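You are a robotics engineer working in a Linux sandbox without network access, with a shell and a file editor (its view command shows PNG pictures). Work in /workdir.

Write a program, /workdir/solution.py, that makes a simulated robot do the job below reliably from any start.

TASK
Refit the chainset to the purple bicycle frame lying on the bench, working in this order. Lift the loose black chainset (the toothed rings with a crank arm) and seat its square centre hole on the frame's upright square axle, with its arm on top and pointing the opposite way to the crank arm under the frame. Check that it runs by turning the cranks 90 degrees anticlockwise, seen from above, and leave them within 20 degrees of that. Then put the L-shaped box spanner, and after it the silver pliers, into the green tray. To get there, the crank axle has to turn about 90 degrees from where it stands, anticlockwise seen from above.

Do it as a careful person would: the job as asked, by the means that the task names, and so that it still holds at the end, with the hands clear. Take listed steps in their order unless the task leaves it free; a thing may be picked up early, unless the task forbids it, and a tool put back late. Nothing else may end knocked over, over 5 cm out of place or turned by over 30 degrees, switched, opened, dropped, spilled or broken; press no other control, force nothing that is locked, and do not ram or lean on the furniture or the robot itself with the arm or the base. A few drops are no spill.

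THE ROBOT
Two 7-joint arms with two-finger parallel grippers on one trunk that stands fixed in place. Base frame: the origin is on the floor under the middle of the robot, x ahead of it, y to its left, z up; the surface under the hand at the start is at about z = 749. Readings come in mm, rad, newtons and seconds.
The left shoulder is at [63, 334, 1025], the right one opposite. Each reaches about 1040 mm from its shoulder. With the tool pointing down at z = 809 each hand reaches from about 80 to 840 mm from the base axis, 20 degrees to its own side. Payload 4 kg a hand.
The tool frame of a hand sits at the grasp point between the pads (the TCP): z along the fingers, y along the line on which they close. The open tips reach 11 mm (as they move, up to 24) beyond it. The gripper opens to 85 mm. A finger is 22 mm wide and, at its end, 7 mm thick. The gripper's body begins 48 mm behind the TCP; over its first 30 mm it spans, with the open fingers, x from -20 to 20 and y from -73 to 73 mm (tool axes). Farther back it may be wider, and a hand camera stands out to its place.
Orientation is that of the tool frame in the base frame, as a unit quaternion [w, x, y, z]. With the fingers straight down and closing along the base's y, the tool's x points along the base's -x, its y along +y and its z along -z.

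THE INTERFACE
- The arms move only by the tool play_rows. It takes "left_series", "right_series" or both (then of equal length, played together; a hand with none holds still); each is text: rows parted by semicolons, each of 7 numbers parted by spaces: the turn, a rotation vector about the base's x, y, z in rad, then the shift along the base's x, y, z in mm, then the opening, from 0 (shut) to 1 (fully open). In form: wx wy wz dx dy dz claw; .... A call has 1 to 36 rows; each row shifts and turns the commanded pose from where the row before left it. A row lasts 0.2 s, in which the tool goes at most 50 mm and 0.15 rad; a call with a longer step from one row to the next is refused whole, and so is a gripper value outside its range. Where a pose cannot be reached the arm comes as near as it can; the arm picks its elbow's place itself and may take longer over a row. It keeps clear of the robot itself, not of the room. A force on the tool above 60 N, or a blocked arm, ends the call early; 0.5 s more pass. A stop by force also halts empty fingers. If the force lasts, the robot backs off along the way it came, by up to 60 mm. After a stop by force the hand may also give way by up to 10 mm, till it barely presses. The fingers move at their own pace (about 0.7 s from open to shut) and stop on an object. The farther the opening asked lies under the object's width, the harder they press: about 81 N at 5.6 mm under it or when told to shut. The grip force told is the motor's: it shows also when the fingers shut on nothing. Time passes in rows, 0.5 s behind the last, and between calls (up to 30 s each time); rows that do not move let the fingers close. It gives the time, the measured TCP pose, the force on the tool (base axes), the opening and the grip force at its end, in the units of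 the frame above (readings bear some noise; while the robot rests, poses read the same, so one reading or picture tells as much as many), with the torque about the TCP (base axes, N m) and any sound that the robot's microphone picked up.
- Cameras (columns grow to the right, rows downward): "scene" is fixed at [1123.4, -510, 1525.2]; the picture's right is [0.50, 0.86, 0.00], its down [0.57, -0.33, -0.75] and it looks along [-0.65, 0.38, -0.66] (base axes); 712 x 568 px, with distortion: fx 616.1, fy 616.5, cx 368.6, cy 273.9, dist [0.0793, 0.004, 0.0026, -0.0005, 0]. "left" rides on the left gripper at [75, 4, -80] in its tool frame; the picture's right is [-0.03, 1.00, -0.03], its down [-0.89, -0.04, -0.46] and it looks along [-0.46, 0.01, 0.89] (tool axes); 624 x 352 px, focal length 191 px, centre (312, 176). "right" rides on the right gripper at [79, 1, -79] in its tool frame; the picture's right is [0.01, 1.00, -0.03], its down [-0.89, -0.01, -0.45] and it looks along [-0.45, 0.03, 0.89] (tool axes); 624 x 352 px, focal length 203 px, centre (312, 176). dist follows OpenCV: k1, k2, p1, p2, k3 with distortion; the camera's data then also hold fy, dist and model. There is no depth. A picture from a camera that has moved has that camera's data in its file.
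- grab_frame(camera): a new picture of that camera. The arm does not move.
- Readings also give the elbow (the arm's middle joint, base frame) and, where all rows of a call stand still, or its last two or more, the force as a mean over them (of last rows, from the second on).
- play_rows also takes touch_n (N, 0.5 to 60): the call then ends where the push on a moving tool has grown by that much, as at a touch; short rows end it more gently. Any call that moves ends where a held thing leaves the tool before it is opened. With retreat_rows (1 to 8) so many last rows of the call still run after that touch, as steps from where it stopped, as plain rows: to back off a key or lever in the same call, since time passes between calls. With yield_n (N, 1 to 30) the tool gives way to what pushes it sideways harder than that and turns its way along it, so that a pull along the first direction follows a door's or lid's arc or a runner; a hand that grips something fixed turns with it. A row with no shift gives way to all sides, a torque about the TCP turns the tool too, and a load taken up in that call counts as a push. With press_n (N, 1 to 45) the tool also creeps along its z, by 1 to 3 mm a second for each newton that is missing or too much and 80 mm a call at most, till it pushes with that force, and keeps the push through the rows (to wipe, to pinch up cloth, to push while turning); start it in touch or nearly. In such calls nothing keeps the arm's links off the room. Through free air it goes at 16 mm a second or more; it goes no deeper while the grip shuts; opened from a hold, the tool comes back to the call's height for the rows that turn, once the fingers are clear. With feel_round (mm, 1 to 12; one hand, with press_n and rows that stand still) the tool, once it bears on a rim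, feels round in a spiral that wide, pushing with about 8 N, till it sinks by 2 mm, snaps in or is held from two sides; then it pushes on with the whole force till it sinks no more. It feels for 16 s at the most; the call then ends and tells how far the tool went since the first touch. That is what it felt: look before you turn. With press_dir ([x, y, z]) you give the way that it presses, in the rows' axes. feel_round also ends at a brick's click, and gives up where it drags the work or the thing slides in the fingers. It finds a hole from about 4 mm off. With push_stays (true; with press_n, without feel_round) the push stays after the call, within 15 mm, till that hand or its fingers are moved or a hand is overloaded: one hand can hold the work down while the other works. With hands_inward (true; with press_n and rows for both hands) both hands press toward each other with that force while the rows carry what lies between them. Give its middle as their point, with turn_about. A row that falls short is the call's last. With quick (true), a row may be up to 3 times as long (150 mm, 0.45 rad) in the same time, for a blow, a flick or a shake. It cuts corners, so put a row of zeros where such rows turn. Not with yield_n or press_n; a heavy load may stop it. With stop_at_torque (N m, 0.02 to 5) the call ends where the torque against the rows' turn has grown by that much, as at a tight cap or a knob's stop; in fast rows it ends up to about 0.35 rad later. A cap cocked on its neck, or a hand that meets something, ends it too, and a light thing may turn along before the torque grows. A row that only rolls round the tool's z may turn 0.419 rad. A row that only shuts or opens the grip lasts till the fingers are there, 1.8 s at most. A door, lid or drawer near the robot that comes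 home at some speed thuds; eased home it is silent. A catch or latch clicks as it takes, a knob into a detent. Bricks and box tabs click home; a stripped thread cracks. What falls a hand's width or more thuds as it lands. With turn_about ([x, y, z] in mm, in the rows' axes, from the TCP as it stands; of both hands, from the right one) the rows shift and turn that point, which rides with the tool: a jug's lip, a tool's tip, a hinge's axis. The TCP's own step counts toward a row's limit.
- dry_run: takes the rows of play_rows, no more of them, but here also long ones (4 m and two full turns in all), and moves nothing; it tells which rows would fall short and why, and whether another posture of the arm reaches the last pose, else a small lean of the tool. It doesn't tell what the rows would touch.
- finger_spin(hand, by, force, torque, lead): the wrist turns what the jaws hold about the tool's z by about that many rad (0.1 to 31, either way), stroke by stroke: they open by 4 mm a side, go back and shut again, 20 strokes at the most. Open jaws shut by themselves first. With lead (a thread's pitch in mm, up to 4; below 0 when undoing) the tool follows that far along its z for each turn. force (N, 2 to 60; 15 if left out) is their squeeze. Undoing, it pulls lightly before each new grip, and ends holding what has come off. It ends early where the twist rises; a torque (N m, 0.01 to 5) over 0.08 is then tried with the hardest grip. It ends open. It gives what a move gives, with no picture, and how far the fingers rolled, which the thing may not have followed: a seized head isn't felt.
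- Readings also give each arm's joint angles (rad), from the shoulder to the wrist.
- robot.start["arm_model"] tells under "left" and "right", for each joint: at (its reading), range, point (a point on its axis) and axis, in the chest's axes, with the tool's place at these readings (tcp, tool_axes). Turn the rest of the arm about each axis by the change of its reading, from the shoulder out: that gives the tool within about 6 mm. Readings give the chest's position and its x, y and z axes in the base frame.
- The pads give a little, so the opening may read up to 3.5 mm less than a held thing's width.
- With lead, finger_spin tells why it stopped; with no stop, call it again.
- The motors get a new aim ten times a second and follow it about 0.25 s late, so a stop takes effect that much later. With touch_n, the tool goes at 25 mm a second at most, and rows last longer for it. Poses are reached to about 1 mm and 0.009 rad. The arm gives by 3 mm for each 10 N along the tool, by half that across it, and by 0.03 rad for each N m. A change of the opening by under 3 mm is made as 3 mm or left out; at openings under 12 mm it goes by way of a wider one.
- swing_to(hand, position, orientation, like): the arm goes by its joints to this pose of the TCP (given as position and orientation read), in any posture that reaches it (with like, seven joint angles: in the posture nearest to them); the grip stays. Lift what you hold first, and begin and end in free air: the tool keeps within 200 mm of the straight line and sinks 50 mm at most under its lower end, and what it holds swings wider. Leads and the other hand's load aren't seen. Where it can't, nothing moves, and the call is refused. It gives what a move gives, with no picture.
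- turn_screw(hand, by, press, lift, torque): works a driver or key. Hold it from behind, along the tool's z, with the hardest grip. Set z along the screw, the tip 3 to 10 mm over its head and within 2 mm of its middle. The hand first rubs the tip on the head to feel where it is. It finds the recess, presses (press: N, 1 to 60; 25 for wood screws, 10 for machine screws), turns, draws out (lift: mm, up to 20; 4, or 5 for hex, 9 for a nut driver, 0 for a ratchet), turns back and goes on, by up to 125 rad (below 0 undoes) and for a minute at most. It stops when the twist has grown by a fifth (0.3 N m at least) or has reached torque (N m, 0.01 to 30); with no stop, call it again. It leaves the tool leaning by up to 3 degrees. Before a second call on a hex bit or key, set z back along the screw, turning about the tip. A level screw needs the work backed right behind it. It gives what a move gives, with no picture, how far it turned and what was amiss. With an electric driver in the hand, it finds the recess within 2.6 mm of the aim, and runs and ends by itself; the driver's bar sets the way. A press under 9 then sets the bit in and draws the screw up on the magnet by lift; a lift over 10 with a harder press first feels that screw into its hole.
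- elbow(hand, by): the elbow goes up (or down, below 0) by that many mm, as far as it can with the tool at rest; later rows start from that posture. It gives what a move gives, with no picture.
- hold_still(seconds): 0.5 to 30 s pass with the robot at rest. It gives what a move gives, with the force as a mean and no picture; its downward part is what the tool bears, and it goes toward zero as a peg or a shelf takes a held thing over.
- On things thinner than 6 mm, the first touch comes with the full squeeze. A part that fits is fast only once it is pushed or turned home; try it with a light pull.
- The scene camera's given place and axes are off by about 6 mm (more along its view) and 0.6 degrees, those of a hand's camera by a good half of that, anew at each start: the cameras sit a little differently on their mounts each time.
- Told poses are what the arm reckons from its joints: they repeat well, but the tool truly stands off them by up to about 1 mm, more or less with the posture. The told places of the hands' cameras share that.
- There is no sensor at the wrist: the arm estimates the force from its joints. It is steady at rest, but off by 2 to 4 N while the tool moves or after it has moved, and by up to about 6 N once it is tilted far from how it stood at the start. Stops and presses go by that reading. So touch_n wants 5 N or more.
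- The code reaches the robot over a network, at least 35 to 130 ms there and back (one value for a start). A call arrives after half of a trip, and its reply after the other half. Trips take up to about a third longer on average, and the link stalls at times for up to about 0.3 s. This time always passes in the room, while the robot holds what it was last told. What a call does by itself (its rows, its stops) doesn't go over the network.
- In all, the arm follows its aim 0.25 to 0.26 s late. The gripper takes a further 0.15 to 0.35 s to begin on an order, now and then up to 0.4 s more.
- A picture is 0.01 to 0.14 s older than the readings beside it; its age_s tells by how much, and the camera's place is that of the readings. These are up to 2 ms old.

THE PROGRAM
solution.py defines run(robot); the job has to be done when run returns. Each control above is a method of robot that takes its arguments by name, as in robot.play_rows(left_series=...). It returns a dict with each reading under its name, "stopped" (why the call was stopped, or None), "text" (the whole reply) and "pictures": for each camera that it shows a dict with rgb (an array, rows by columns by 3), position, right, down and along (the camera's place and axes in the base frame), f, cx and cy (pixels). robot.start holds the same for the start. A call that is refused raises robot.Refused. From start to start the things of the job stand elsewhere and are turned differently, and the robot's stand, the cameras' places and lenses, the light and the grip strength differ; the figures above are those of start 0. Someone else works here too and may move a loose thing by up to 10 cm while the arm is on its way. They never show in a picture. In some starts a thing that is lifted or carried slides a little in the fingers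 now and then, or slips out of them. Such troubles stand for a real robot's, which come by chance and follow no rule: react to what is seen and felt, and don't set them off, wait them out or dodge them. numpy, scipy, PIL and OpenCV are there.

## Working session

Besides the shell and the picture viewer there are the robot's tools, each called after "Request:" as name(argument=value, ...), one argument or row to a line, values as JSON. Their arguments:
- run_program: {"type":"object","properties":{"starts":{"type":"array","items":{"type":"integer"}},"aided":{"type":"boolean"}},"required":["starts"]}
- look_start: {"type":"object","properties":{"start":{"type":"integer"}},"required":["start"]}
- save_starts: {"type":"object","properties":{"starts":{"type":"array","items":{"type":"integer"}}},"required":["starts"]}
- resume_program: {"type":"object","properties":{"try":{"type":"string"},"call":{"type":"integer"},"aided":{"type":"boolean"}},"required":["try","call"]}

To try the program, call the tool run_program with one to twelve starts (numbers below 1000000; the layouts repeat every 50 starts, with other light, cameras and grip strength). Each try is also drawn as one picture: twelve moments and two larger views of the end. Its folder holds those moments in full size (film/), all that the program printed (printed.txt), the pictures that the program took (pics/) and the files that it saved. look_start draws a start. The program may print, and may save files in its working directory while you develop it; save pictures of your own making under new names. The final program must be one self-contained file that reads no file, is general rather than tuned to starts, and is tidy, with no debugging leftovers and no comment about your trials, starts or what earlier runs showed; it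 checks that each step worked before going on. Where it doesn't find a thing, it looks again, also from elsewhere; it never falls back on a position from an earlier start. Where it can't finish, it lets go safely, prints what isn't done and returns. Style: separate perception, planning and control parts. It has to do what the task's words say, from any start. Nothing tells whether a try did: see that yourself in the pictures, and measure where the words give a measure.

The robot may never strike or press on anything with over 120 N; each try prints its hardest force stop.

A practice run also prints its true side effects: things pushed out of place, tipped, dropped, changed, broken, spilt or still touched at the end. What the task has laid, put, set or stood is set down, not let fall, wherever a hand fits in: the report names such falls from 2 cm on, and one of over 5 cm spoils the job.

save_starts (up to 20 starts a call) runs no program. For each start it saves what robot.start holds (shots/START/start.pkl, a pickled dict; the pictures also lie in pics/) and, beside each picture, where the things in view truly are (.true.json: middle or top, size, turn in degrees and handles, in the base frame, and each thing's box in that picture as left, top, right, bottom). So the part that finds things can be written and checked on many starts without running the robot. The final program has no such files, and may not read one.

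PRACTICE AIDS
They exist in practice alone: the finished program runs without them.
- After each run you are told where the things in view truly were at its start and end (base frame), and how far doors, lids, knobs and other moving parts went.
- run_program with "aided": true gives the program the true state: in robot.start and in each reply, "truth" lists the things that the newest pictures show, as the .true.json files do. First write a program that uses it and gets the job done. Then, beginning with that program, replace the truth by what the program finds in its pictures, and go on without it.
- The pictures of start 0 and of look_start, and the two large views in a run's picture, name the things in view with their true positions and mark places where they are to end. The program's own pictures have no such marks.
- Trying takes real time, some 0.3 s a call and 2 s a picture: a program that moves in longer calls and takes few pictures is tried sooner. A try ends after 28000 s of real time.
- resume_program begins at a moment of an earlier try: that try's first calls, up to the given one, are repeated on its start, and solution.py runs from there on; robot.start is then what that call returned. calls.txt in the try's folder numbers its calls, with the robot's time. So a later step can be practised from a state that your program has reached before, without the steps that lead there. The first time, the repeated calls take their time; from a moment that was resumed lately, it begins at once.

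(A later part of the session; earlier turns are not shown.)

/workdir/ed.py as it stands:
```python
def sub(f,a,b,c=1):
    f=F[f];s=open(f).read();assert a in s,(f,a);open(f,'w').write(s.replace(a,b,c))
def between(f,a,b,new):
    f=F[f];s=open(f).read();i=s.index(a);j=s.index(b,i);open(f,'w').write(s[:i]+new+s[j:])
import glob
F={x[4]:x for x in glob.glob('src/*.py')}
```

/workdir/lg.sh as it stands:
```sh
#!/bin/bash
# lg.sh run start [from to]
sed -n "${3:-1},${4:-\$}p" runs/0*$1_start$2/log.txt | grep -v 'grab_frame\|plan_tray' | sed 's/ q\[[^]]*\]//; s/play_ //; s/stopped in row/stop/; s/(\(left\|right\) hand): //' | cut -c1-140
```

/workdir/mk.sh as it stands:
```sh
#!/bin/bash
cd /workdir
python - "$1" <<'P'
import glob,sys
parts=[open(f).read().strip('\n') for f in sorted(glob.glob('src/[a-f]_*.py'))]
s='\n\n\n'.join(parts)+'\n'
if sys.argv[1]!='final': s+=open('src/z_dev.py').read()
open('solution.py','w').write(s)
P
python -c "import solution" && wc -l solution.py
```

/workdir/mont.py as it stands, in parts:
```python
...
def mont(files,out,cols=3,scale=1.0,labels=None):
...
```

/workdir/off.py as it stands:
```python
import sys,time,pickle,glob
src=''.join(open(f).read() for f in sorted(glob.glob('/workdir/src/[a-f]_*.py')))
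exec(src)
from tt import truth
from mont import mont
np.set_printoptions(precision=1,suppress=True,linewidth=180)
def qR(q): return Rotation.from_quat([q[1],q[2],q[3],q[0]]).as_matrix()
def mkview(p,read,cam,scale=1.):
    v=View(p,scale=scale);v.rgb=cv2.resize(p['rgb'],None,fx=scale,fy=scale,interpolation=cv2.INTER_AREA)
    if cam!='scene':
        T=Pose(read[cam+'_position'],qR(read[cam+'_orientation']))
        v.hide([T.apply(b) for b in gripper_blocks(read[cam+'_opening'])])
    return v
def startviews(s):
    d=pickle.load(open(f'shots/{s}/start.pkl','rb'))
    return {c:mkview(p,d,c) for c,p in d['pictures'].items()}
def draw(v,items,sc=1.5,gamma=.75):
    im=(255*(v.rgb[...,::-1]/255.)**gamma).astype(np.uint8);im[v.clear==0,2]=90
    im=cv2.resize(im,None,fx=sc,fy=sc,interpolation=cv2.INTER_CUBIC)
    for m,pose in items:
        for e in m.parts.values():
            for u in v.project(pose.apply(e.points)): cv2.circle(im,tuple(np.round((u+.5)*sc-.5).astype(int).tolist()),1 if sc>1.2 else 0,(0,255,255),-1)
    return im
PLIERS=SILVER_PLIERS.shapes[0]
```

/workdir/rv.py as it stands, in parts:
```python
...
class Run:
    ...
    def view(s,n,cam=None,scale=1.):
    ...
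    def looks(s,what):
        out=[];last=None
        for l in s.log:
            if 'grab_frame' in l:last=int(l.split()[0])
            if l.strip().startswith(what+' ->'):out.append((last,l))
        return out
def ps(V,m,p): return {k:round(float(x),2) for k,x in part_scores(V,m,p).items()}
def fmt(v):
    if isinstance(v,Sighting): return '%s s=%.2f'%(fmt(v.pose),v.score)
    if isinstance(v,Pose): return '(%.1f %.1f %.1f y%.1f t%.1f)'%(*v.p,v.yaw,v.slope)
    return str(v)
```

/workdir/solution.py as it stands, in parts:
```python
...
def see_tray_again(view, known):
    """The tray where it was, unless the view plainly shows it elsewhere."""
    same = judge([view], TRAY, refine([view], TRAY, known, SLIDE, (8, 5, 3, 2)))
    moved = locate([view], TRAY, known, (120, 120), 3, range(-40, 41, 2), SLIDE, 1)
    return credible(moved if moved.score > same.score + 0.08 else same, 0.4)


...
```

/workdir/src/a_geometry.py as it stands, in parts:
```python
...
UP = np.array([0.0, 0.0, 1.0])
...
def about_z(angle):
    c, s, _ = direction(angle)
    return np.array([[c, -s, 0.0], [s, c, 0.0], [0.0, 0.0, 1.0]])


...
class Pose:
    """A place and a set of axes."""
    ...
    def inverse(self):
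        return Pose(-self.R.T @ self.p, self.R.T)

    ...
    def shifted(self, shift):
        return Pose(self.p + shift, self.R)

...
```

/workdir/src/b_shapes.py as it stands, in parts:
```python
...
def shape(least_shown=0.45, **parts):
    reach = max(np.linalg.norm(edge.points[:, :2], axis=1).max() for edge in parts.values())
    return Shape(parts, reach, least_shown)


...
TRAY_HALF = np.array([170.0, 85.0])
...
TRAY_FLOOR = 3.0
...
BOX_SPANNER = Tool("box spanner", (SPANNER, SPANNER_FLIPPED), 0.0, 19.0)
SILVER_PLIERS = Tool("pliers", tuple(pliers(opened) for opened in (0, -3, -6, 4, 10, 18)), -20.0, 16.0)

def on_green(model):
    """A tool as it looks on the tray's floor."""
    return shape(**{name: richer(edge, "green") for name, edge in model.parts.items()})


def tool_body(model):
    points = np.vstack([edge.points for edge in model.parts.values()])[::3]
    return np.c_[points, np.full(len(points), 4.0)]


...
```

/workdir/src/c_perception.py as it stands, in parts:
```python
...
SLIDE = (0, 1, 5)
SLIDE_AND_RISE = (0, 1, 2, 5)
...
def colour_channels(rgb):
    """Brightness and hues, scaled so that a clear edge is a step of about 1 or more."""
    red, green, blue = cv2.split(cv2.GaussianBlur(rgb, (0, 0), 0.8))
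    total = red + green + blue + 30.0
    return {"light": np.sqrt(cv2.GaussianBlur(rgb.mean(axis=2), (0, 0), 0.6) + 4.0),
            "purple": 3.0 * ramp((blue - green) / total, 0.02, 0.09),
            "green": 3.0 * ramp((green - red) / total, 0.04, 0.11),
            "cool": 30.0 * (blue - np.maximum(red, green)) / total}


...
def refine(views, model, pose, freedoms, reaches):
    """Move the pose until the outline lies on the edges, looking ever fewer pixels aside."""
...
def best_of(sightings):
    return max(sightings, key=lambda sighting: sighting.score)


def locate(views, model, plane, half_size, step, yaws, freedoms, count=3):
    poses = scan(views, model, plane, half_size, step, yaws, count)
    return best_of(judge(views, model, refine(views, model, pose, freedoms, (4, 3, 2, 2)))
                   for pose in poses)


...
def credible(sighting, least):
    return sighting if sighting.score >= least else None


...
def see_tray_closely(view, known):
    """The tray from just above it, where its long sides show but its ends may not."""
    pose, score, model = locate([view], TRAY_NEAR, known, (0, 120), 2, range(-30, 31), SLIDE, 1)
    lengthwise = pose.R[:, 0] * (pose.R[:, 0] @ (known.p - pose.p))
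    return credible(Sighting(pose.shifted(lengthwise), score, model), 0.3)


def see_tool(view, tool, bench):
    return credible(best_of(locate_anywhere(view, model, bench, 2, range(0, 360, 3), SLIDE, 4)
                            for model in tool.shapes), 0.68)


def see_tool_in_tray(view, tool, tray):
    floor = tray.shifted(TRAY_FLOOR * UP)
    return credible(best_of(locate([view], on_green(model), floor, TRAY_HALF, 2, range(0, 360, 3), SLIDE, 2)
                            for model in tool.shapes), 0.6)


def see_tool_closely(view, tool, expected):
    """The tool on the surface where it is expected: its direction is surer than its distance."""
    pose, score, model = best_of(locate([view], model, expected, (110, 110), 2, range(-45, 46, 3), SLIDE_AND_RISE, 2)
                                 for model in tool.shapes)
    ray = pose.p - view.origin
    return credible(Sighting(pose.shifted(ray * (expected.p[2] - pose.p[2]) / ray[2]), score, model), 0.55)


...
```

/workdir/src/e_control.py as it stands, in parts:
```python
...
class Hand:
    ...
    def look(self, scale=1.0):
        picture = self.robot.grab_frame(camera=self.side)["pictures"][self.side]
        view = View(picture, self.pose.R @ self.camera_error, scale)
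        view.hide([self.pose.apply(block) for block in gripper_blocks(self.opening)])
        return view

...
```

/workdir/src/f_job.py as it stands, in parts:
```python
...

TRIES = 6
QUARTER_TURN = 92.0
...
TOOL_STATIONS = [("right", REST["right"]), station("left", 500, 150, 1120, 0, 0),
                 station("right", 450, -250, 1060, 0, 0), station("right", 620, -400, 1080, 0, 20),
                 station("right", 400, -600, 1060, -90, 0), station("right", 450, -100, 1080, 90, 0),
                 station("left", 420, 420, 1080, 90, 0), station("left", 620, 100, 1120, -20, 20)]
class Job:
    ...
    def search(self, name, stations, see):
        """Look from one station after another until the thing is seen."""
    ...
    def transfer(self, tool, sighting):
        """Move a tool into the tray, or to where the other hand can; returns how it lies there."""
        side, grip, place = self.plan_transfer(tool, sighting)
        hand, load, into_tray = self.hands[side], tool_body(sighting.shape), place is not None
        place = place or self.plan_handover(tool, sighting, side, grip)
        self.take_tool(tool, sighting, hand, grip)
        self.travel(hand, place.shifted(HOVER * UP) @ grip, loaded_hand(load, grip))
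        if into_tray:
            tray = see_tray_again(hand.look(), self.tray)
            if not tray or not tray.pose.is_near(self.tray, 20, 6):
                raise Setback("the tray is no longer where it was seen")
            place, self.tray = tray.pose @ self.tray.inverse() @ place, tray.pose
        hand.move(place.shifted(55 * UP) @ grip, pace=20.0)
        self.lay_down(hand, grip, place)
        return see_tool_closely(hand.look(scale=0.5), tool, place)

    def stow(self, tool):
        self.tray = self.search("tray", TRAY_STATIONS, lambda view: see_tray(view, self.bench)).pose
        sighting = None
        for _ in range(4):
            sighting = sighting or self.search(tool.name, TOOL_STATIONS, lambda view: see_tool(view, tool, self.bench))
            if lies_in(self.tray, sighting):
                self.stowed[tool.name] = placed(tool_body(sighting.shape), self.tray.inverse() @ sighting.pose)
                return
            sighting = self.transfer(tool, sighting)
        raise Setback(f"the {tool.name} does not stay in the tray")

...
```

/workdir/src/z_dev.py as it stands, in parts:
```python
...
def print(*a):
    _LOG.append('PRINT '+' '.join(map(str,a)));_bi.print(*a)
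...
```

```bash
cd /workdir && cat > e1.py <<'EOF'
from ed import *
between('b','def on_green(model):','def tool_body(model):','''def on_green(tool):
    """A tool as it looks on the tray's floor."""
    return tool._replace(shapes=[shape(**{name: edge._replace(channel="pale") for name, edge in model.parts.items()})
                                 for model in tool.shapes])


''')
sub('c','''            "cool": 30.0''','''            "pale": 15.0 * (red - green) / total + 0.5 * np.sqrt(red + 4.0),
            "cool": 30.0''')
between('c','def see_tool_in_tray','def see_tool_closely','''def see_tool_in_tray(view, tool, tray):
    return credible(best_of(locate([view], model, tray.shifted(TRAY_FLOOR * UP), TRAY_HALF, 2, range(0, 360, 3), SLIDE)
                            for model in on_green(tool).shapes), 0.7)


''')
sub('f','''            tray = see_tray_again(hand.look(), self.tray)''','''            tray = see_tray_closely(hand.look(), self.tray)''')
sub('f','''        return see_tool_closely(hand.look(scale=0.5), tool, place)''','''        return see_tool_closely(hand.look(scale=0.5), on_green(tool) if into_tray else tool, place)''')
sub('f','''            sighting = sighting or self.search(tool.name, TOOL_STATIONS, lambda view: see_tool(view, tool, self.bench))
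''','''            sighting = sighting or self.search(tool.name, TOOL_STATIONS, see)
''')
sub('f','''    def stow(self, tool):
''','''    def stow(self, tool):
        def see(view):
            return see_tool(view, tool, self.bench) or see_tool_in_tray(view, tool, self.tray)

''')
sub('f','TRIES = 6','TRIES = 12')
EOF
python3 e1.py; cat > t11.py <<'EOF'
from rv import *
import rv,off,re
off.credible=lambda s,l:s
def P(l):
    m=re.search(r'\((\S+) (\S+) (\S+) y(\S+)',l)
    return m and Pose([float(x) for x in m.groups()[:3]],about_z(float(m.group(4))))
for r,s in [(13,29),(13,2),(13,4),(13,0),(13,5),(13,37),(11,3),(11,1)]:
    R=Run(r,s);close=R.looks('see_tool_closely');A=pickle.load(open(R.dir+'/args.pkl','rb')) if r>11 else None;k0=0
    for n,l in R.looks('see_tray_again'):
        nx=[(k,x) for k,x in close if n<k<n+9]
        if nx:
            T=(BOX_SPANNER,SILVER_PLIERS)[k0];k0+=1;v=R.view(nx[0][0],scale=.5)
            E=[Pose(*a[2][2]) for a in A if a[0]==nx[0][0]][0] if A else P(nx[0][1])
            g=see_tool_closely(v,on_green(T),E);print(s,T.name,fmt(E.inverse()@g.pose),'%.2f'%g.score,ps([v],g.shape,g.pose))
EOF
time python3 t11.py
```

```text
29 box spanner (1.7 -1.0 0.0 y-0.1 t0.0) 0.93 {'shaft': 0.99, 'socket': 0.95, 'bend': 0.96, 'leg': 0.66}
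29 pliers (1.8 -1.0 0.0 y-0.7 t0.0) 0.97 {'left': 0.97, 'right': 0.99, 'head': 0.97}
2 box spanner (-65.6 4.7 0.0 y0.6 t0.0) 0.65 {'shaft': 0.59, 'socket': 0.65, 'bend': 0.72, 'leg': 0.82}
2 pliers (-5.2 0.1 0.0 y-0.4 t0.0) 0.98 {'left': 0.99, 'right': 0.99, 'head': 0.99}
4 box spanner (2.6 3.9 0.0 y1.8 t0.0) 0.89 {'shaft': 0.96, 'socket': 0.76, 'bend': 0.92, 'leg': 0.89}
4 pliers (0.9 -2.2 0.0 y0.1 t0.0) 0.98 {'left': 0.99, 'right': 0.99, 'head': 0.98}
0 box spanner (-2.5 4.0 0.0 y-1.5 t0.0) 0.78 {'shaft': 0.98, 'socket': 0.6, 'bend': 0.96, 'leg': 0.81}
0 pliers (-2.3 0.4 0.0 y-1.3 t0.0) 0.99 {'left': 0.99, 'right': 0.99, 'head': 0.99}
5 box spanner (-4.2 0.2 0.0 y-1.4 t0.0) 0.76 {'shaft': 0.99, 'socket': 0.6, 'bend': 0.97, 'leg': 0.97}
5 pliers (0.3 1.2 0.0 y0.1 t0.0) 0.98 {'left': 0.95, 'right': 0.96, 'head': 0.97}
37 box spanner (-0.0 0.2 0.0 y0.4 t0.0) 0.87 {'shaft': 0.98, 'socket': 0.97, 'bend': 0.96, 'leg': 0.77}
37 pliers (0.3 0.5 0.0 y0.6 t0.0) 0.99 {'left': 0.99, 'right': 0.99, 'head': 0.98}Traceback (most recent call last):
  File "/workdir/t11.py", line 14, in <module>
    g=see_tool_closely(v,on_green(T),E);print(s,T.name,fmt(E.inverse()@g.pose),'%.2f'%g.score,ps([v],g.shape,g.pose))
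  File "<string>", line 616, in see_tool_closely
  File "<string>", line 514, in best_of
  File "<string>", line 616, in <genexpr>
  File "<string>", line 518, in locate
  File "<string>", line 432, in scan
  File "<string>", line 419, in response
AttributeError: 'NoneType' object has no attribute 'apply'

real	0m3.483s
user	0m3.455s
sys	0m0.129s
```

```bash
cd /workdir && cat > t11.py <<'EOF'
from rv import *
import rv,off,re
off.credible=lambda s,l:s
out=[]
for r,s in [(13,29),(13,2),(13,0),(13,37)]:
    R=Run(r,s);close=R.looks('see_tool_closely');A=pickle.load(open(R.dir+'/args.pkl','rb'))
    for n,l in R.looks('see_tray_again'):
        nx=[(k,x) for k,x in close if n<k<n+9]
        if nx:
            v=R.view(nx[0][0],scale=.5);E=[Pose(*a[2][2]) for a in A if a[0]==nx[0][0]][0]
            m=on_green(BOX_SPANNER).shapes[0];p=refine([v],m,E,SLIDE,(4,3,2,2));print(s,fmt(E.inverse()@p),ps([v],m,p))
            p2=refine([v],m,E,SLIDE_AND_RISE,(4,3,2,2));print(s,fmt(E.inverse()@p2),ps([v],m,p2))
            out.append(draw(R.view(nx[0][0]),[(m,p)],2.5)[:760,480:1100]);break
mont(out,'v/t10.png',4,.7)
EOF
python3 t11.py
```

```text
29 (-0.1 -0.3 0.0 y-0.4 t0.0) {'shaft': 0.99, 'socket': 0.94, 'bend': 0.97, 'leg': 0.93}
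29 (0.1 -1.1 3.8 y-0.1 t0.0) {'shaft': 0.99, 'socket': 0.96, 'bend': 0.97, 'leg': 0.89}
2 (-1.2 2.2 0.0 y0.9 t0.0) {'shaft': 0.98, 'socket': 0.99, 'bend': 0.94, 'leg': 0.89}
2 (11.1 3.0 14.5 y0.4 t0.0) {'shaft': 0.99, 'socket': 0.29, 'bend': 0.96, 'leg': 0.99}
0 (-3.0 4.1 0.0 y-1.4 t0.0) {'shaft': 0.98, 'socket': 0.63, 'bend': 0.96, 'leg': 0.84}
0 (-1.4 3.8 2.7 y-1.5 t0.0) {'shaft': 0.98, 'socket': 0.64, 'bend': 0.97, 'leg': 0.89}
37 (0.2 0.0 0.0 y0.6 t0.0) {'shaft': 0.98, 'socket': 0.97, 'bend': 0.96, 'leg': 0.76}
37 (1.4 -0.2 -4.5 y0.8 t0.0) {'shaft': 0.98, 'socket': 0.97, 'bend': 0.56, 'leg': 0.39}
```

```bash
cd /workdir && cat > e1.py <<'EOF'
from ed import *
sub('c','''    pose, score, model = best_of(locate([view], model, expected, (110, 110), 2, range(-45, 46, 3), SLIDE_AND_RISE, 2)
                                 for model in tool.shapes)''','''    pose, score, model = best_of(locate([view], model, expected, (110, 110), 2, range(-45, 46, 3), freedoms, 2)
                                 for model in tool.shapes for freedoms in (SLIDE, SLIDE_AND_RISE))''')
EOF
python3 e1.py; ./mk.sh; for s in 0 5; do ./lg.sh 13 $s | grep -B4 -A8 'the held thing  *$' | cut -c1-110; done
```

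```text
1433 solution.py
95 t187 l n2  (600.0 -31.3 803.6 y0.1 t0.4) op40.0 F[0.5, -0.2, 0.2]  
96 t191 l n28 {'touch_n': 6} (600.0 -31.7 765.0 y0.5 t0.1) op40.0 F[0.5, -0.1, 1.0] stop 15 the force on t 
97 t191 l n1  (599.9 -31.7 768.2 y0.5 t0.2) op40.0 F[1.1, -0.6, -0.2]  
98 t193 l n2  (599.9 -31.8 768.1 y0.5 t0.2) op16.8 F[1.0, -0.7, -0.4]  
99 t194 l n29  (599.0 -30.2 867.6 y0.6 t0.3) op0.0 F[1.0, -0.2, 0.8] stop 4 the held thing  
PRINT Setback: the left arm stopped: stop 4 the held thing left the tool; the commanded pose is now the measur
100 t196 l n2  (599.1 -30.4 867.7 y0.6 t0.3) op16.0 F[1.0, -0.3, 0.9]  
101 t197 l n4  (598.7 -29.4 957.6 y0.6 t0.3) op16.0 F[1.6, 2.1, -0.1]  
102 t199 l n2  (598.6 -29.8 957.3 y0.5 t0.3) op84.8 F[1.4, 1.8, 0.6]  
103 t203 l n19  (500.6 560.5 1149.7 y0.0 t0.1) op84.8 F[0.3, -1.6, -0.4]  
    see_tray -> (487.6 296.7 742.6 y93.4 t0.0) s=0.99  0.1s
    see_tool -> (614.3 -7.8 742.6 y7.5 t0.0) s=0.94  2.7s
106 t213 l n31  (595.0 -11.3 828.2 y-172.3 t0.1) op84.8 F[1.7, 0.0, 0.2]  
```

Request:
run_program(
  starts=[6,7,8,9,10,11,12,13,14,15],
)

```text
start 6: the program ran to its end; ended at 210 s after 105 calls; force stops 0; side effects: none; picture: runs/015_start6/film.png
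truly, at the start (base frame, mm): crank axle middle [702.0, 100.0, 829.0], turned to 4.5 degrees (shut 0.0, open 360.0); box spanner middle [366.0, -180.0, 772.0], turned -93.0 degrees; tool tray middle [600.0, 267.0, 779.0], turned -134.0 degrees; pliers middle [502.0, -356.0, 764.0], turned 122.0 degrees; chainset middle [640.0, -137.0, 833.0], turned -99.0 degrees; crank bolt middle [516.0, 42.0, 771.0], turned -90.0 degrees; duct tape middle [628.0, -207.0, 783.0], turned -99.0 degrees; pliers handle middle [497.0, -363.0, 764.0], turned to -0.0 degrees (shut -6.0, open 32.0); swing arm middle [707.0, 382.0, 866.0], turned to -0.0 degrees (shut 0.0, open 4.0)
truly, at the end (base frame, mm): crank axle middle [739.0, 144.0, 829.0], turned to 96.0 degrees (shut 0.0, open 360.0); box spanner middle [529.0, 286.0, 776.0], turned 57.0 degrees; tool tray middle [600.0, 266.0, 779.0], turned -134.0 degrees; pliers middle [580.0, 240.0, 768.0], turned 157.0 degrees; pedal middle [482.0, -572.0, 770.0], turned -28.0 degrees; pedal platform middle [456.0, -621.0, 770.0], turned to 0.0 degrees (shut 0.0, open 360.0); swing arm middle [707.0, 382.0, 866.0], turned to -0.0 degrees (shut 0.0, open 4.0); spare pedal middle [395.0, -638.0, 770.0], turned -4.0 degrees; spare pedal platform middle [391.0, -693.0, 770.0], turned to 0.0 degrees (shut 0.0, open 360.0); grease brush middle [631.0, -701.0, 765.0], turned -109.0 degrees
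truly, parts that move: crank axle turns from 0 (shut) to 360 (open) degrees: 4.5 at the start, 3.7 to 96 on the way, 96 at the end; pliers handle turns from -6 (shut) to 32 (open) degrees: -0 at the start, -6 to -0 on the way, -6 at the end; swing arm turns from 0 (shut) to 4 (open) degrees: -0 at the start, -0 to -0 on the way, -0 at the end; pedal platform turns from 0 (shut) to 360 (open) degrees: 0 at the start, 0 to 0 on the way, 0 at the end; spare pedal platform turns from 0 (shut) to 360 (open) degrees: 0 at the start, 0 to 0 on the way, 0 at the end; eighth length of chain turns from -100 (shut) to 100 (open) degrees: 0 at the start, 0 to 0 on the way, 0 at the end; seventh length of chain turns from -100 (shut) to 100 (open) degrees: 0 at the start, 0 to 0 on the way, 0 at the end; ninth length of chain turns from -100 (shut) to 100 (open) degrees: -0 at the start, -0 to -0 on the way, -0 at the end
Done: getting the arms ready
Done: seating the chainset
Done: turning the cranks
Done: putting the box spanner into the tray
Done: putting the pliers into the tray

start 7: the program ran to its end; ended at 237 s after 114 calls; force stops 0; side effects: none; picture: runs/015_start7/film.png
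truly, at the start (base frame, mm): crank axle middle [726.0, 89.0, 825.0], turned to 4.5 degrees (shut 0.0, open 360.0); box spanner middle [390.0, -194.0, 770.0], turned -93.0 degrees; tool tray middle [576.0, 293.0, 777.0], turned -60.0 degrees; pliers middle [543.0, -80.0, 762.0], turned 119.0 degrees; crank bolt middle [542.0, 35.0, 769.0], turned -94.0 degrees; chainset middle [665.0, -116.0, 831.0], turned -103.0 degrees; pliers handle middle [538.0, -88.0, 762.0], turned to -0.0 degrees (shut -6.0, open 32.0); duct tape middle [650.0, -183.0, 781.0], turned -107.0 degrees; swing arm middle [727.0, 371.0, 860.0], turned to -0.0 degrees (shut 0.0, open 4.0)
truly, at the end (base frame, mm): crank axle middle [762.0, 135.0, 824.0], turned to 96.8 degrees (shut 0.0, open 360.0); box spanner middle [594.0, 356.0, 774.0], turned -48.0 degrees; tool tray middle [576.0, 293.0, 777.0], turned -60.0 degrees; pliers middle [579.0, 262.0, 766.0], turned 32.0 degrees; derailleur cage middle [511.0, 621.0, 883.0], turned to -0.0 degrees (shut 0.0, open 70.0); pedal middle [519.0, -659.0, 768.0], turned 50.0 degrees; pedal platform middle [562.0, -694.0, 768.0], turned to 0.0 degrees (shut 0.0, open 360.0); spare pedal middle [384.0, -654.0, 768.0], turned -41.0 degrees; swing arm middle [727.0, 371.0, 860.0], turned to -0.0 degrees (shut 0.0, open 4.0); spare pedal platform middle [348.0, -696.0, 768.0], turned to 0.0 degrees (shut 0.0, open 360.0); grease brush middle [672.0, -663.0, 763.0], turned -55.0 degrees
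truly, parts that move: crank axle turns from 0 (shut) to 360 (open) degrees: 4.5 at the start, 4.5 to 96.8 on the way, 96.8 at the end; pliers handle turns from -6 (shut) to 32 (open) degrees: -0 at the start, -6 to -0 on the way, -6 at the end; swing arm turns from 0 (shut) to 4 (open) degrees: -0 at the start, -0 to -0 on the way, -0 at the end; pedal platform turns from 0 (shut) to 360 (open) degrees: 0 at the start, 0 to 0 on the way, 0 at the end; spare pedal platform turns from 0 (shut) to 360 (open) degrees: 0 at the start, 0 to 0 on the way, 0 at the end; eighth length of chain turns from -100 (shut) to 100 (open) degrees: 0 at the start, 0 to 0 on the way, 0 at the end; ninth length of chain turns from -100 (shut) to 100 (open) degrees: -0 at the start, -0 to -0 on the way, -0 at the end; fifth length of chain turns from -100 (shut) to 100 (open) degrees: -0 at the start, -0 to -0 on the way, -0 at the end
Done: getting the arms ready
Setback: the left arm stopped: stopped in row 5 (left hand): the held thing left the tool; the commanded pose is now the measured one
Done: seating the chainset
Done: turning the cranks
Done: putting the box spanner into the tray
Done: putting the pliers into the tray

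start 8: the program ran to its end; ended at 272 s after 134 calls; force stops 0; side effects: none; picture: runs/015_start8/film.png
truly, at the start (base frame, mm): crank axle middle [651.0, 152.0, 810.0], turned to 4.5 degrees (shut 0.0, open 360.0); box spanner middle [344.0, -162.0, 755.0], turned -88.0 degrees; tool tray middle [453.0, 320.0, 762.0], turned -22.0 degrees; pliers middle [571.0, -370.0, 747.0], turned 164.0 degrees; swing arm middle [626.0, 433.0, 846.0], turned to -0.0 degrees (shut 0.0, open 4.0); chainset middle [620.0, -105.0, 816.0], turned -72.0 degrees; duct tape middle [633.0, -163.0, 766.0], turned -71.0 degrees; crank bolt middle [469.0, 75.0, 754.0], turned -80.0 degrees; pliers handle middle [572.0, -379.0, 748.0], turned to -0.0 degrees (shut -6.0, open 32.0)
truly, at the end (base frame, mm): crank axle middle [683.0, 200.0, 810.0], turned to 96.1 degrees (shut 0.0, open 360.0); box spanner middle [412.0, 326.0, 759.0], turned -22.0 degrees; tool tray middle [453.0, 320.0, 762.0], turned -22.0 degrees; pliers middle [479.0, 338.0, 751.0], turned 70.0 degrees; derailleur cage middle [388.0, 662.0, 868.0], turned to -0.0 degrees (shut 0.0, open 70.0); swing arm middle [626.0, 433.0, 846.0], turned to -0.0 degrees (shut 0.0, open 4.0); pedal middle [481.0, -568.0, 753.0], turned 65.0 degrees; pedal platform middle [531.0, -592.0, 753.0], turned to 0.0 degrees (shut 0.0, open 360.0); spare pedal middle [393.0, -611.0, 753.0], turned 3.0 degrees; spare pedal platform middle [396.0, -666.0, 753.0], turned to 0.0 degrees (shut 0.0, open 360.0); grease brush middle [654.0, -588.0, 748.0], turned -72.0 degrees
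truly, parts that move: crank axle turns from 0 (shut) to 360 (open) degrees: 4.5 at the start, 4.2 to 96.1 on the way, 96.1 at the end; swing arm turns from 0 (shut) to 4 (open) degrees: -0 at the start, -0 to -0 on the way, -0 at the end; pliers handle turns from -6 (shut) to 32 (open) degrees: -0 at the start, -6 to -0 on the way, -6 at the end; pedal platform turns from 0 (shut) to 360 (open) degrees: 0 at the start, 0 to 0 on the way, 0 at the end; spare pedal platform turns from 0 (shut) to 360 (open) degrees: 0 at the start, 0 to 0 on the way, 0 at the end; ninth length of chain turns from -100 (shut) to 100 (open) degrees: -0 at the start, -0 to -0 on the way, -0 at the end; seventh length of chain turns from -100 (shut) to 100 (open) degrees: 0 at the start, 0 to 0 on the way, 0 at the end; sixth length of chain turns from -100 (shut) to 100 (open) degrees: -0 at the start, -0 to -0 on the way, -0 at the end
Done: getting the arms ready
Done: seating the chainset
Done: turning the cranks
Done: putting the box spanner into the tray
Setback: the right arm stopped: stopped in row 5 (right hand): the held thing left the tool; the commanded pose is now the measured one
Setback: the fingers shut to 0 mm, which does not fit the thing
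Done: putting the pliers into the tray

start 9: the program ran to its end; ended at 207 s after 93 calls; force stops 0; side effects: none; picture: runs/015_start9/film.png
truly, at the start (base frame, mm): crank axle middle [650.0, -7.0, 815.0], turned to 4.5 degrees (shut 0.0, open 360.0); box spanner middle [286.0, -252.0, 760.0], turned -100.0 degrees; tool tray middle [470.0, 205.0, 767.0], turned 150.0 degrees; pliers middle [341.0, -563.0, 752.0], turned 45.0 degrees; chainset middle [558.0, -200.0, 821.0], turned -94.0 degrees; duct tape middle [547.0, -266.0, 771.0], turned -98.0 degrees; pliers handle middle [332.0, -560.0, 753.0], turned to -0.0 degrees (shut -6.0, open 32.0); crank bolt middle [444.0, -47.0, 759.0], turned -90.0 degrees; pedal middle [340.0, -660.0, 758.0], turned 22.0 degrees
truly, at the end (base frame, mm): crank axle middle [691.0, 36.0, 815.0], turned to 99.1 degrees (shut 0.0, open 360.0); box spanner middle [453.0, 204.0, 764.0], turned -30.0 degrees; tool tray middle [470.0, 205.0, 767.0], turned 150.0 degrees; pliers middle [507.0, 207.0, 756.0], turned 62.0 degrees; derailleur cage middle [496.0, 545.0, 873.0], turned to -0.0 degrees (shut 0.0, open 70.0); pedal middle [340.0, -660.0, 758.0], turned 22.0 degrees; bearing cone middle [662.0, -646.0, 754.0], turned 56.0 degrees; pedal platform middle [361.0, -711.0, 758.0], turned to 0.0 degrees (shut 0.0, open 360.0)
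truly, parts that move: crank axle turns from 0 (shut) to 360 (open) degrees: 4.5 at the start, 4.5 to 99.1 on the way, 99.1 at the end; pliers handle turns from -6 (shut) to 32 (open) degrees: -0 at the start, -6 to -0 on the way, -6 at the end; pedal platform turns from 0 (shut) to 360 (open) degrees: 0 at the start, 0 to 0 on the way, 0 at the end; swing arm turns from 0 (shut) to 4 (open) degrees: -0 at the start, -0 to -0 on the way, -0 at the end; derailleur cage turns from 0 (shut) to 70 (open) degrees: -0 at the start, -0 to -0 on the way, -0 at the end; ninth length of chain turns from -100 (shut) to 100 (open) degrees: -0 at the start, -0 to -0 on the way, -0 at the end; tenth length of chain turns from -100 (shut) to 100 (open) degrees: -0 at the start, -0 to -0 on the way, -0 at the end; spanner jaw slides from 0 (shut) to 43 (open) mm: 9.7 at the start, 9.7 to 9.7 on the way, 9.7 at the end
Done: getting the arms ready
Done: seating the chainset
Done: turning the cranks
Done: putting the box spanner into the tray
Done: putting the pliers into the tray

start 10: the program ran to its end; ended at 228 s after 107 calls; force stops 0; side effects: none; picture: runs/015_start10/film.png
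truly, at the start (base frame, mm): crank axle middle [648.0, 24.0, 820.0], turned to 0.0 degrees (shut 0.0, open 360.0); box spanner middle [310.0, -251.0, 762.0], turned -95.0 degrees; tool tray middle [483.0, 264.0, 770.0], turned -11.0 degrees; pliers middle [500.0, -500.0, 755.0], turned 119.0 degrees; crank bolt middle [449.0, -9.0, 761.0], turned -94.0 degrees; chainset middle [613.0, -178.0, 823.0], turned -95.0 degrees; swing arm middle [660.0, 306.0, 857.0], turned to -0.0 degrees (shut 0.0, open 4.0); duct tape middle [596.0, -241.0, 774.0], turned -94.0 degrees
truly, at the end (base frame, mm): crank axle middle [689.0, 66.0, 820.0], turned to 92.4 degrees (shut 0.0, open 360.0); box spanner middle [466.0, 221.0, 766.0], turned -177.0 degrees; tool tray middle [484.0, 265.0, 770.0], turned -11.0 degrees; pliers middle [451.0, 297.0, 759.0], turned -100.0 degrees; derailleur cage middle [452.0, 562.0, 881.0], turned to -0.0 degrees (shut 0.0, open 70.0); pedal middle [410.0, -679.0, 761.0], turned 56.0 degrees; pedal platform middle [456.0, -710.0, 761.0], turned to 0.0 degrees (shut 0.0, open 360.0); swing arm middle [661.0, 307.0, 857.0], turned to -0.0 degrees (shut 0.0, open 4.0)
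truly, parts that move: crank axle turns from 0 (shut) to 360 (open) degrees: 0 at the start, 0 to 92.5 on the way, 92.4 at the end; swing arm turns from 0 (shut) to 4 (open) degrees: -0 at the start, -0 to -0 on the way, -0 at the end; pliers handle turns from -6 (shut) to 32 (open) degrees: -0 at the start, -6 to -0 on the way, -6 at the end; pedal platform turns from 0 (shut) to 360 (open) degrees: 0 at the start, 0 to 0 on the way, 0 at the end; derailleur cage turns from 0 (shut) to 70 (open) degrees: -0 at the start, -0 to -0 on the way, -0 at the end; fifth length of chain turns from -100 (shut) to 100 (open) degrees: -0 at the start, -0 to -0 on the way, -0 at the end; fourth length of chain turns from -100 (shut) to 100 (open) degrees: 0 at the start, 0 to 0 on the way, 0 at the end; sixth length of chain turns from -100 (shut) to 100 (open) degrees: -0 at the start, -0 to -0 on the way, -0 at the end
Done: getting the arms ready
Done: seating the chainset
Done: turning the cranks
Done: putting the box spanner into the tray
Done: putting the pliers into the tray

start 11: the program ran to its end; ended at 252 s after 115 calls; force stops 0; side effects: none; picture: runs/015_start11/film.png
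truly, at the start (base frame, mm): crank axle middle [652.0, 110.0, 814.0], turned to 4.5 degrees (shut 0.0, open 360.0); box spanner middle [342.0, -201.0, 759.0], turned -88.0 degrees; tool tray middle [385.0, 197.0, 767.0], turned 11.0 degrees; pliers middle [540.0, -343.0, 752.0], turned -69.0 degrees; chainset middle [614.0, -97.0, 820.0], turned -80.0 degrees; duct tape middle [622.0, -155.0, 771.0], turned -84.0 degrees; pliers handle middle [546.0, -336.0, 752.0], turned to -0.0 degrees (shut -6.0, open 32.0); crank bolt middle [456.0, 43.0, 758.0], turned -84.0 degrees
truly, at the end (base frame, mm): crank axle middle [685.0, 158.0, 814.0], turned to 96.0 degrees (shut 0.0, open 360.0); box spanner middle [352.0, 180.0, 763.0], turned 12.0 degrees; tool tray middle [385.0, 197.0, 767.0], turned 11.0 degrees; pliers middle [401.0, 226.0, 756.0], turned 107.0 degrees; derailleur cage middle [395.0, 623.0, 873.0], turned to -0.0 degrees (shut 0.0, open 70.0); swing arm middle [630.0, 391.0, 850.0], turned to -0.0 degrees (shut 0.0, open 4.0); pedal middle [540.0, -583.0, 758.0], turned -37.0 degrees; pedal platform middle [507.0, -627.0, 758.0], turned to 0.0 degrees (shut 0.0, open 360.0); spare pedal middle [412.0, -623.0, 758.0], turned -43.0 degrees; spare pedal platform middle [373.0, -663.0, 758.0], turned to 0.0 degrees (shut 0.0, open 360.0); bicycle chain middle [693.0, 599.0, 751.0], turned -85.0 degrees
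truly, parts that move: crank axle turns from 0 (shut) to 360 (open) degrees: 4.5 at the start, 4.5 to 96 on the way, 96 at the end; pliers handle turns from -6 (shut) to 32 (open) degrees: -0 at the start, -4.1 to -0 on the way, -4.1 at the end; pedal platform turns from 0 (shut) to 360 (open) degrees: 0 at the start, 0 to 0 on the way, 0 at the end; spare pedal platform turns from 0 (shut) to 360 (open) degrees: 0 at the start, 0 to 0 on the way, 0 at the end; swing arm turns from 0 (shut) to 4 (open) degrees: -0 at the start, -0 to -0 on the way, -0 at the end; eighth length of chain turns from -100 (shut) to 100 (open) degrees: 0 at the start, 0 to 0 on the way, 0 at the end; ninth length of chain turns from -100 (shut) to 100 (open) degrees: -0 at the start, -0 to -0 on the way, -0 at the end; seventh length of chain turns from -100 (shut) to 100 (open) degrees: 0 at the start, 0 to 0 on the way, 0 at the end
Done: getting the arms ready
Setback: the left arm fell short of its goal
Done: seating the chainset
Done: turning the cranks
Done: putting the box spanner into the tray
Done: putting the pliers into the tray

start 12: the program ran to its end; ended at 244 s after 111 calls; force stops 0; side effects: none; picture: runs/015_start12/film.png
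truly, at the start (base frame, mm): crank axle middle [712.0, -10.0, 815.0], turned to 4.5 degrees (shut 0.0, open 360.0); box spanner middle [347.0, -255.0, 760.0], turned -99.0 degrees; tool tray middle [575.0, 233.0, 768.0], turned -45.0 degrees; pliers middle [528.0, -457.0, 753.0], turned -110.0 degrees; crank bolt middle [503.0, -31.0, 759.0], turned -97.0 degrees; chainset middle [595.0, -229.0, 821.0], turned -96.0 degrees; swing arm middle [745.0, 270.0, 851.0], turned to -0.0 degrees (shut 0.0, open 4.0); duct tape middle [591.0, -290.0, 772.0], turned -102.0 degrees
truly, at the end (base frame, mm): crank axle middle [753.0, 33.0, 815.0], turned to 99.5 degrees (shut 0.0, open 360.0); box spanner middle [540.0, 203.0, 764.0], turned 148.0 degrees; tool tray middle [575.0, 233.0, 768.0], turned -45.0 degrees; pliers middle [572.0, 274.0, 757.0], turned -133.0 degrees; spare pedal middle [343.0, -669.0, 759.0], turned -4.0 degrees; pedal middle [465.0, -760.0, 759.0], turned 8.0 degrees; grease brush middle [556.0, -759.0, 754.0], turned -42.0 degrees
truly, parts that move: crank axle turns from 0 (shut) to 360 (open) degrees: 4.5 at the start, 4.5 to 99.5 on the way, 99.5 at the end; swing arm turns from 0 (shut) to 4 (open) degrees: -0 at the start, -0 to -0 on the way, -0 at the end; pliers handle turns from -6 (shut) to 32 (open) degrees: -0 at the start, -6 to -0 on the way, -6 at the end; derailleur cage turns from 0 (shut) to 70 (open) degrees: -0 at the start, -0 to -0 on the way, -0 at the end; ninth length of chain turns from -100 (shut) to 100 (open) degrees: -0 at the start, -0 to -0 on the way, -0 at the end; eighth length of chain turns from -100 (shut) to 100 (open) degrees: 0 at the start, 0 to 0 on the way, 0 at the end; tenth length of chain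 turns from -100 (shut) to 100 (open) degrees: -0 at the start, -0 to -0 on the way, -0 at the end; eleventh length of chain turns from -100 (shut) to 100 (open) degrees: 0 at the start, 0 to 0 on the way, 0 at the end
Done: getting the arms ready
Done: seating the chainset
Done: turning the cranks
Setback: the box spanner is no longer where it was seen
Done: putting the box spanner into the tray
Done: putting the pliers into the tray

start 13: the program ran to its end; ended at 199 s after 92 calls; force stops 0; side effects: none; picture: runs/015_start13/film.png
truly, at the start (base frame, mm): crank axle middle [667.0, -49.0, 814.0], turned to 4.5 degrees (shut 0.0, open 360.0); box spanner middle [299.0, -288.0, 759.0], turned -101.0 degrees; tool tray middle [356.0, 48.0, 766.0], turned -99.0 degrees; pliers middle [439.0, -524.0, 751.0], turned -71.0 degrees; swing arm middle [704.0, 230.0, 849.0], turned to -0.0 degrees (shut 0.0, open 4.0); chainset middle [567.0, -258.0, 820.0], turned -99.0 degrees; crank bolt middle [459.0, -80.0, 758.0], turned -92.0 degrees; duct tape middle [557.0, -324.0, 770.0], turned -95.0 degrees; pliers handle middle [445.0, -517.0, 751.0], turned to -0.0 degrees (shut -6.0, open 32.0)
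truly, at the end (base frame, mm): crank axle middle [709.0, -9.0, 813.0], turned to 95.8 degrees (shut 0.0, open 360.0); box spanner middle [370.0, 78.0, 763.0], turned 82.0 degrees; tool tray middle [356.0, 48.0, 766.0], turned -99.0 degrees; pliers middle [344.0, 109.0, 755.0], turned 174.0 degrees; derailleur cage middle [522.0, 506.0, 872.0], turned to -0.0 degrees (shut 0.0, open 70.0); bearing cone middle [643.0, -707.0, 752.0], turned -53.0 degrees
truly, parts that move: crank axle turns from 0 (shut) to 360 (open) degrees: 4.5 at the start, 3.7 to 95.8 on the way, 95.8 at the end; swing arm turns from 0 (shut) to 4 (open) degrees: -0 at the start, -0 to -0 on the way, -0 at the end; pliers handle turns from -6 (shut) to 32 (open) degrees: -0 at the start, -6 to -0 on the way, -6 at the end; derailleur cage turns from 0 (shut) to 70 (open) degrees: -0 at the start, -0 to -0 on the way, -0 at the end; ninth length of chain turns from -100 (shut) to 100 (open) degrees: -0 at the start, -0 to -0 on the way, -0 at the end; tenth length of chain turns from -100 (shut) to 100 (open) degrees: -0 at the start, -0 to -0 on the way, -0 at the end; eighth length of chain turns from -100 (shut) to 100 (open) degrees: 0 at the start, 0 to 0 on the way, 0 at the end; seventh length of chain turns from -100 (shut) to 100 (open) degrees: 0 at the start, 0 to 0 on the way, 0 at the end
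Done: getting the arms ready
Done: seating the chainset
Done: turning the cranks
Done: putting the box spanner into the tray
Done: putting the pliers into the tray

start 14: the program ran to its end; ended at 188 s after 89 calls; force stops 0; side effects: none; picture: runs/015_start14/film.png
truly, at the start (base frame, mm): crank axle middle [738.0, 50.0, 818.0], turned to 4.5 degrees (shut 0.0, open 360.0); box spanner middle [388.0, -215.0, 763.0], turned -96.0 degrees; tool tray middle [520.0, 165.0, 771.0], turned 4.0 degrees; pliers middle [464.0, -480.0, 756.0], turned 115.0 degrees; crank bolt middle [533.0, 20.0, 762.0], turned -94.0 degrees
truly, at the end (base frame, mm): crank axle middle [776.0, 93.0, 818.0], turned to 97.6 degrees (shut 0.0, open 360.0); box spanner middle [511.0, 176.0, 767.0], turned -176.0 degrees; tool tray middle [520.0, 165.0, 771.0], turned 4.0 degrees; pliers middle [469.0, 136.0, 760.0], turned -83.0 degrees; derailleur cage middle [553.0, 593.0, 877.0], turned to -0.0 degrees (shut 0.0, open 70.0); pedal middle [547.0, -646.0, 762.0], turned -31.0 degrees; spare pedal middle [449.0, -666.0, 762.0], turned -50.0 degrees; pedal platform middle [518.0, -694.0, 762.0], turned to 0.0 degrees (shut 0.0, open 360.0); spare pedal platform middle [406.0, -702.0, 762.0], turned to 0.0 degrees (shut 0.0, open 360.0); grease brush middle [646.0, -676.0, 757.0], turned -48.0 degrees
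truly, parts that move: crank axle turns from 0 (shut) to 360 (open) degrees: 4.5 at the start, 4.5 to 97.6 on the way, 97.6 at the end; pliers handle turns from -6 (shut) to 32 (open) degrees: -0 at the start, -6 to -0 on the way, -6 at the end; pedal platform turns from 0 (shut) to 360 (open) degrees: 0 at the start, 0 to 0 on the way, 0 at the end; spare pedal platform turns from 0 (shut) to 360 (open) degrees: 0 at the start, 0 to 0 on the way, 0 at the end; swing arm turns from 0 (shut) to 4 (open) degrees: -0 at the start, -0 to -0 on the way, -0 at the end; derailleur cage turns from 0 (shut) to 70 (open) degrees: -0 at the start, -0 to -0 on the way, -0 at the end; ninth length of chain turns from -100 (shut) to 100 (open) degrees: -0 at the start, -0 to -0 on the way, -0 at the end; tenth length of chain turns from -100 (shut) to 100 (open) degrees: -0 at the start, -0 to -0 on the way, -0 at the end
Done: getting the arms ready
Done: seating the chainset
Done: turning the cranks
Done: putting the box spanner into the tray
Done: putting the pliers into the tray

start 15: the program ran to its end; ended at 248 s after 118 calls; force stops 0; side effects: crank bolt tipped; crank bolt was pushed out of place; picture: runs/015_start15/film.png
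truly, at the start (base frame, mm): crank axle middle [658.0, 86.0, 813.0], turned to 4.5 degrees (shut 0.0, open 360.0); box spanner middle [329.0, -203.0, 758.0], turned -92.0 degrees; tool tray middle [433.0, 298.0, 766.0], turned -76.0 degrees; pliers middle [520.0, -313.0, 751.0], turned -89.0 degrees; chainset middle [569.0, -137.0, 819.0], turned -108.0 degrees; duct tape middle [561.0, -203.0, 770.0], turned -106.0 degrees; pliers handle middle [527.0, -309.0, 751.0], turned to -0.0 degrees (shut -6.0, open 32.0); crank bolt middle [452.0, 27.0, 757.0], turned -85.0 degrees
truly, at the end (base frame, mm): crank axle middle [694.0, 131.0, 813.0], turned to 96.0 degrees (shut 0.0, open 360.0); box spanner middle [441.0, 310.0, 762.0], turned 105.0 degrees; tool tray middle [433.0, 298.0, 766.0], turned -76.0 degrees; pliers middle [401.0, 338.0, 755.0], turned -164.0 degrees; swing arm middle [655.0, 367.0, 849.0], turned to -0.0 degrees (shut 0.0, open 4.0); pedal middle [454.0, -656.0, 757.0], turned 11.0 degrees; pedal platform middle [464.0, -711.0, 757.0], turned to 0.0 degrees (shut 0.0, open 360.0); spare pedal middle [363.0, -646.0, 757.0], turned -2.0 degrees; spare pedal platform middle [361.0, -701.0, 757.0], turned to 0.0 degrees (shut 0.0, open 360.0); grease brush middle [614.0, -731.0, 752.0], turned -56.0 degrees
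truly, parts that move: crank axle turns from 0 (shut) to 360 (open) degrees: 4.5 at the start, 3.7 to 96.4 on the way, 96 at the end; pliers handle turns from -6 (shut) to 32 (open) degrees: -0 at the start, -6 to -0 on the way, -6 at the end; pedal platform turns from 0 (shut) to 360 (open) degrees: 0 at the start, 0 to 0 on the way, 0 at the end; spare pedal platform turns from 0 (shut) to 360 (open) degrees: 0 at the start, 0 to 0 on the way, 0 at the end; swing arm turns from 0 (shut) to 4 (open) degrees: -0 at the start, -0 to -0 on the way, -0 at the end; ninth length of chain turns from -100 (shut) to 100 (open) degrees: -0 at the start, -0 to -0 on the way, -0 at the end; thirteenth length of chain turns from -100 (shut) to 100 (open) degrees: -0 at the start, -0 to -0 on the way, -0 at the end; tenth length of chain turns from -100 (shut) to 100 (open) degrees: -0 at the start, -0 to -0 on the way, -0 at the end
Done: getting the arms ready
Done: seating the chainset
Done: turning the cranks
Done: putting the box spanner into the tray
Setback: the left arm stopped: stopped in row 5 (left hand): the held thing left the tool; the commanded pose is now the measured one
Done: putting the pliers into the tray
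```

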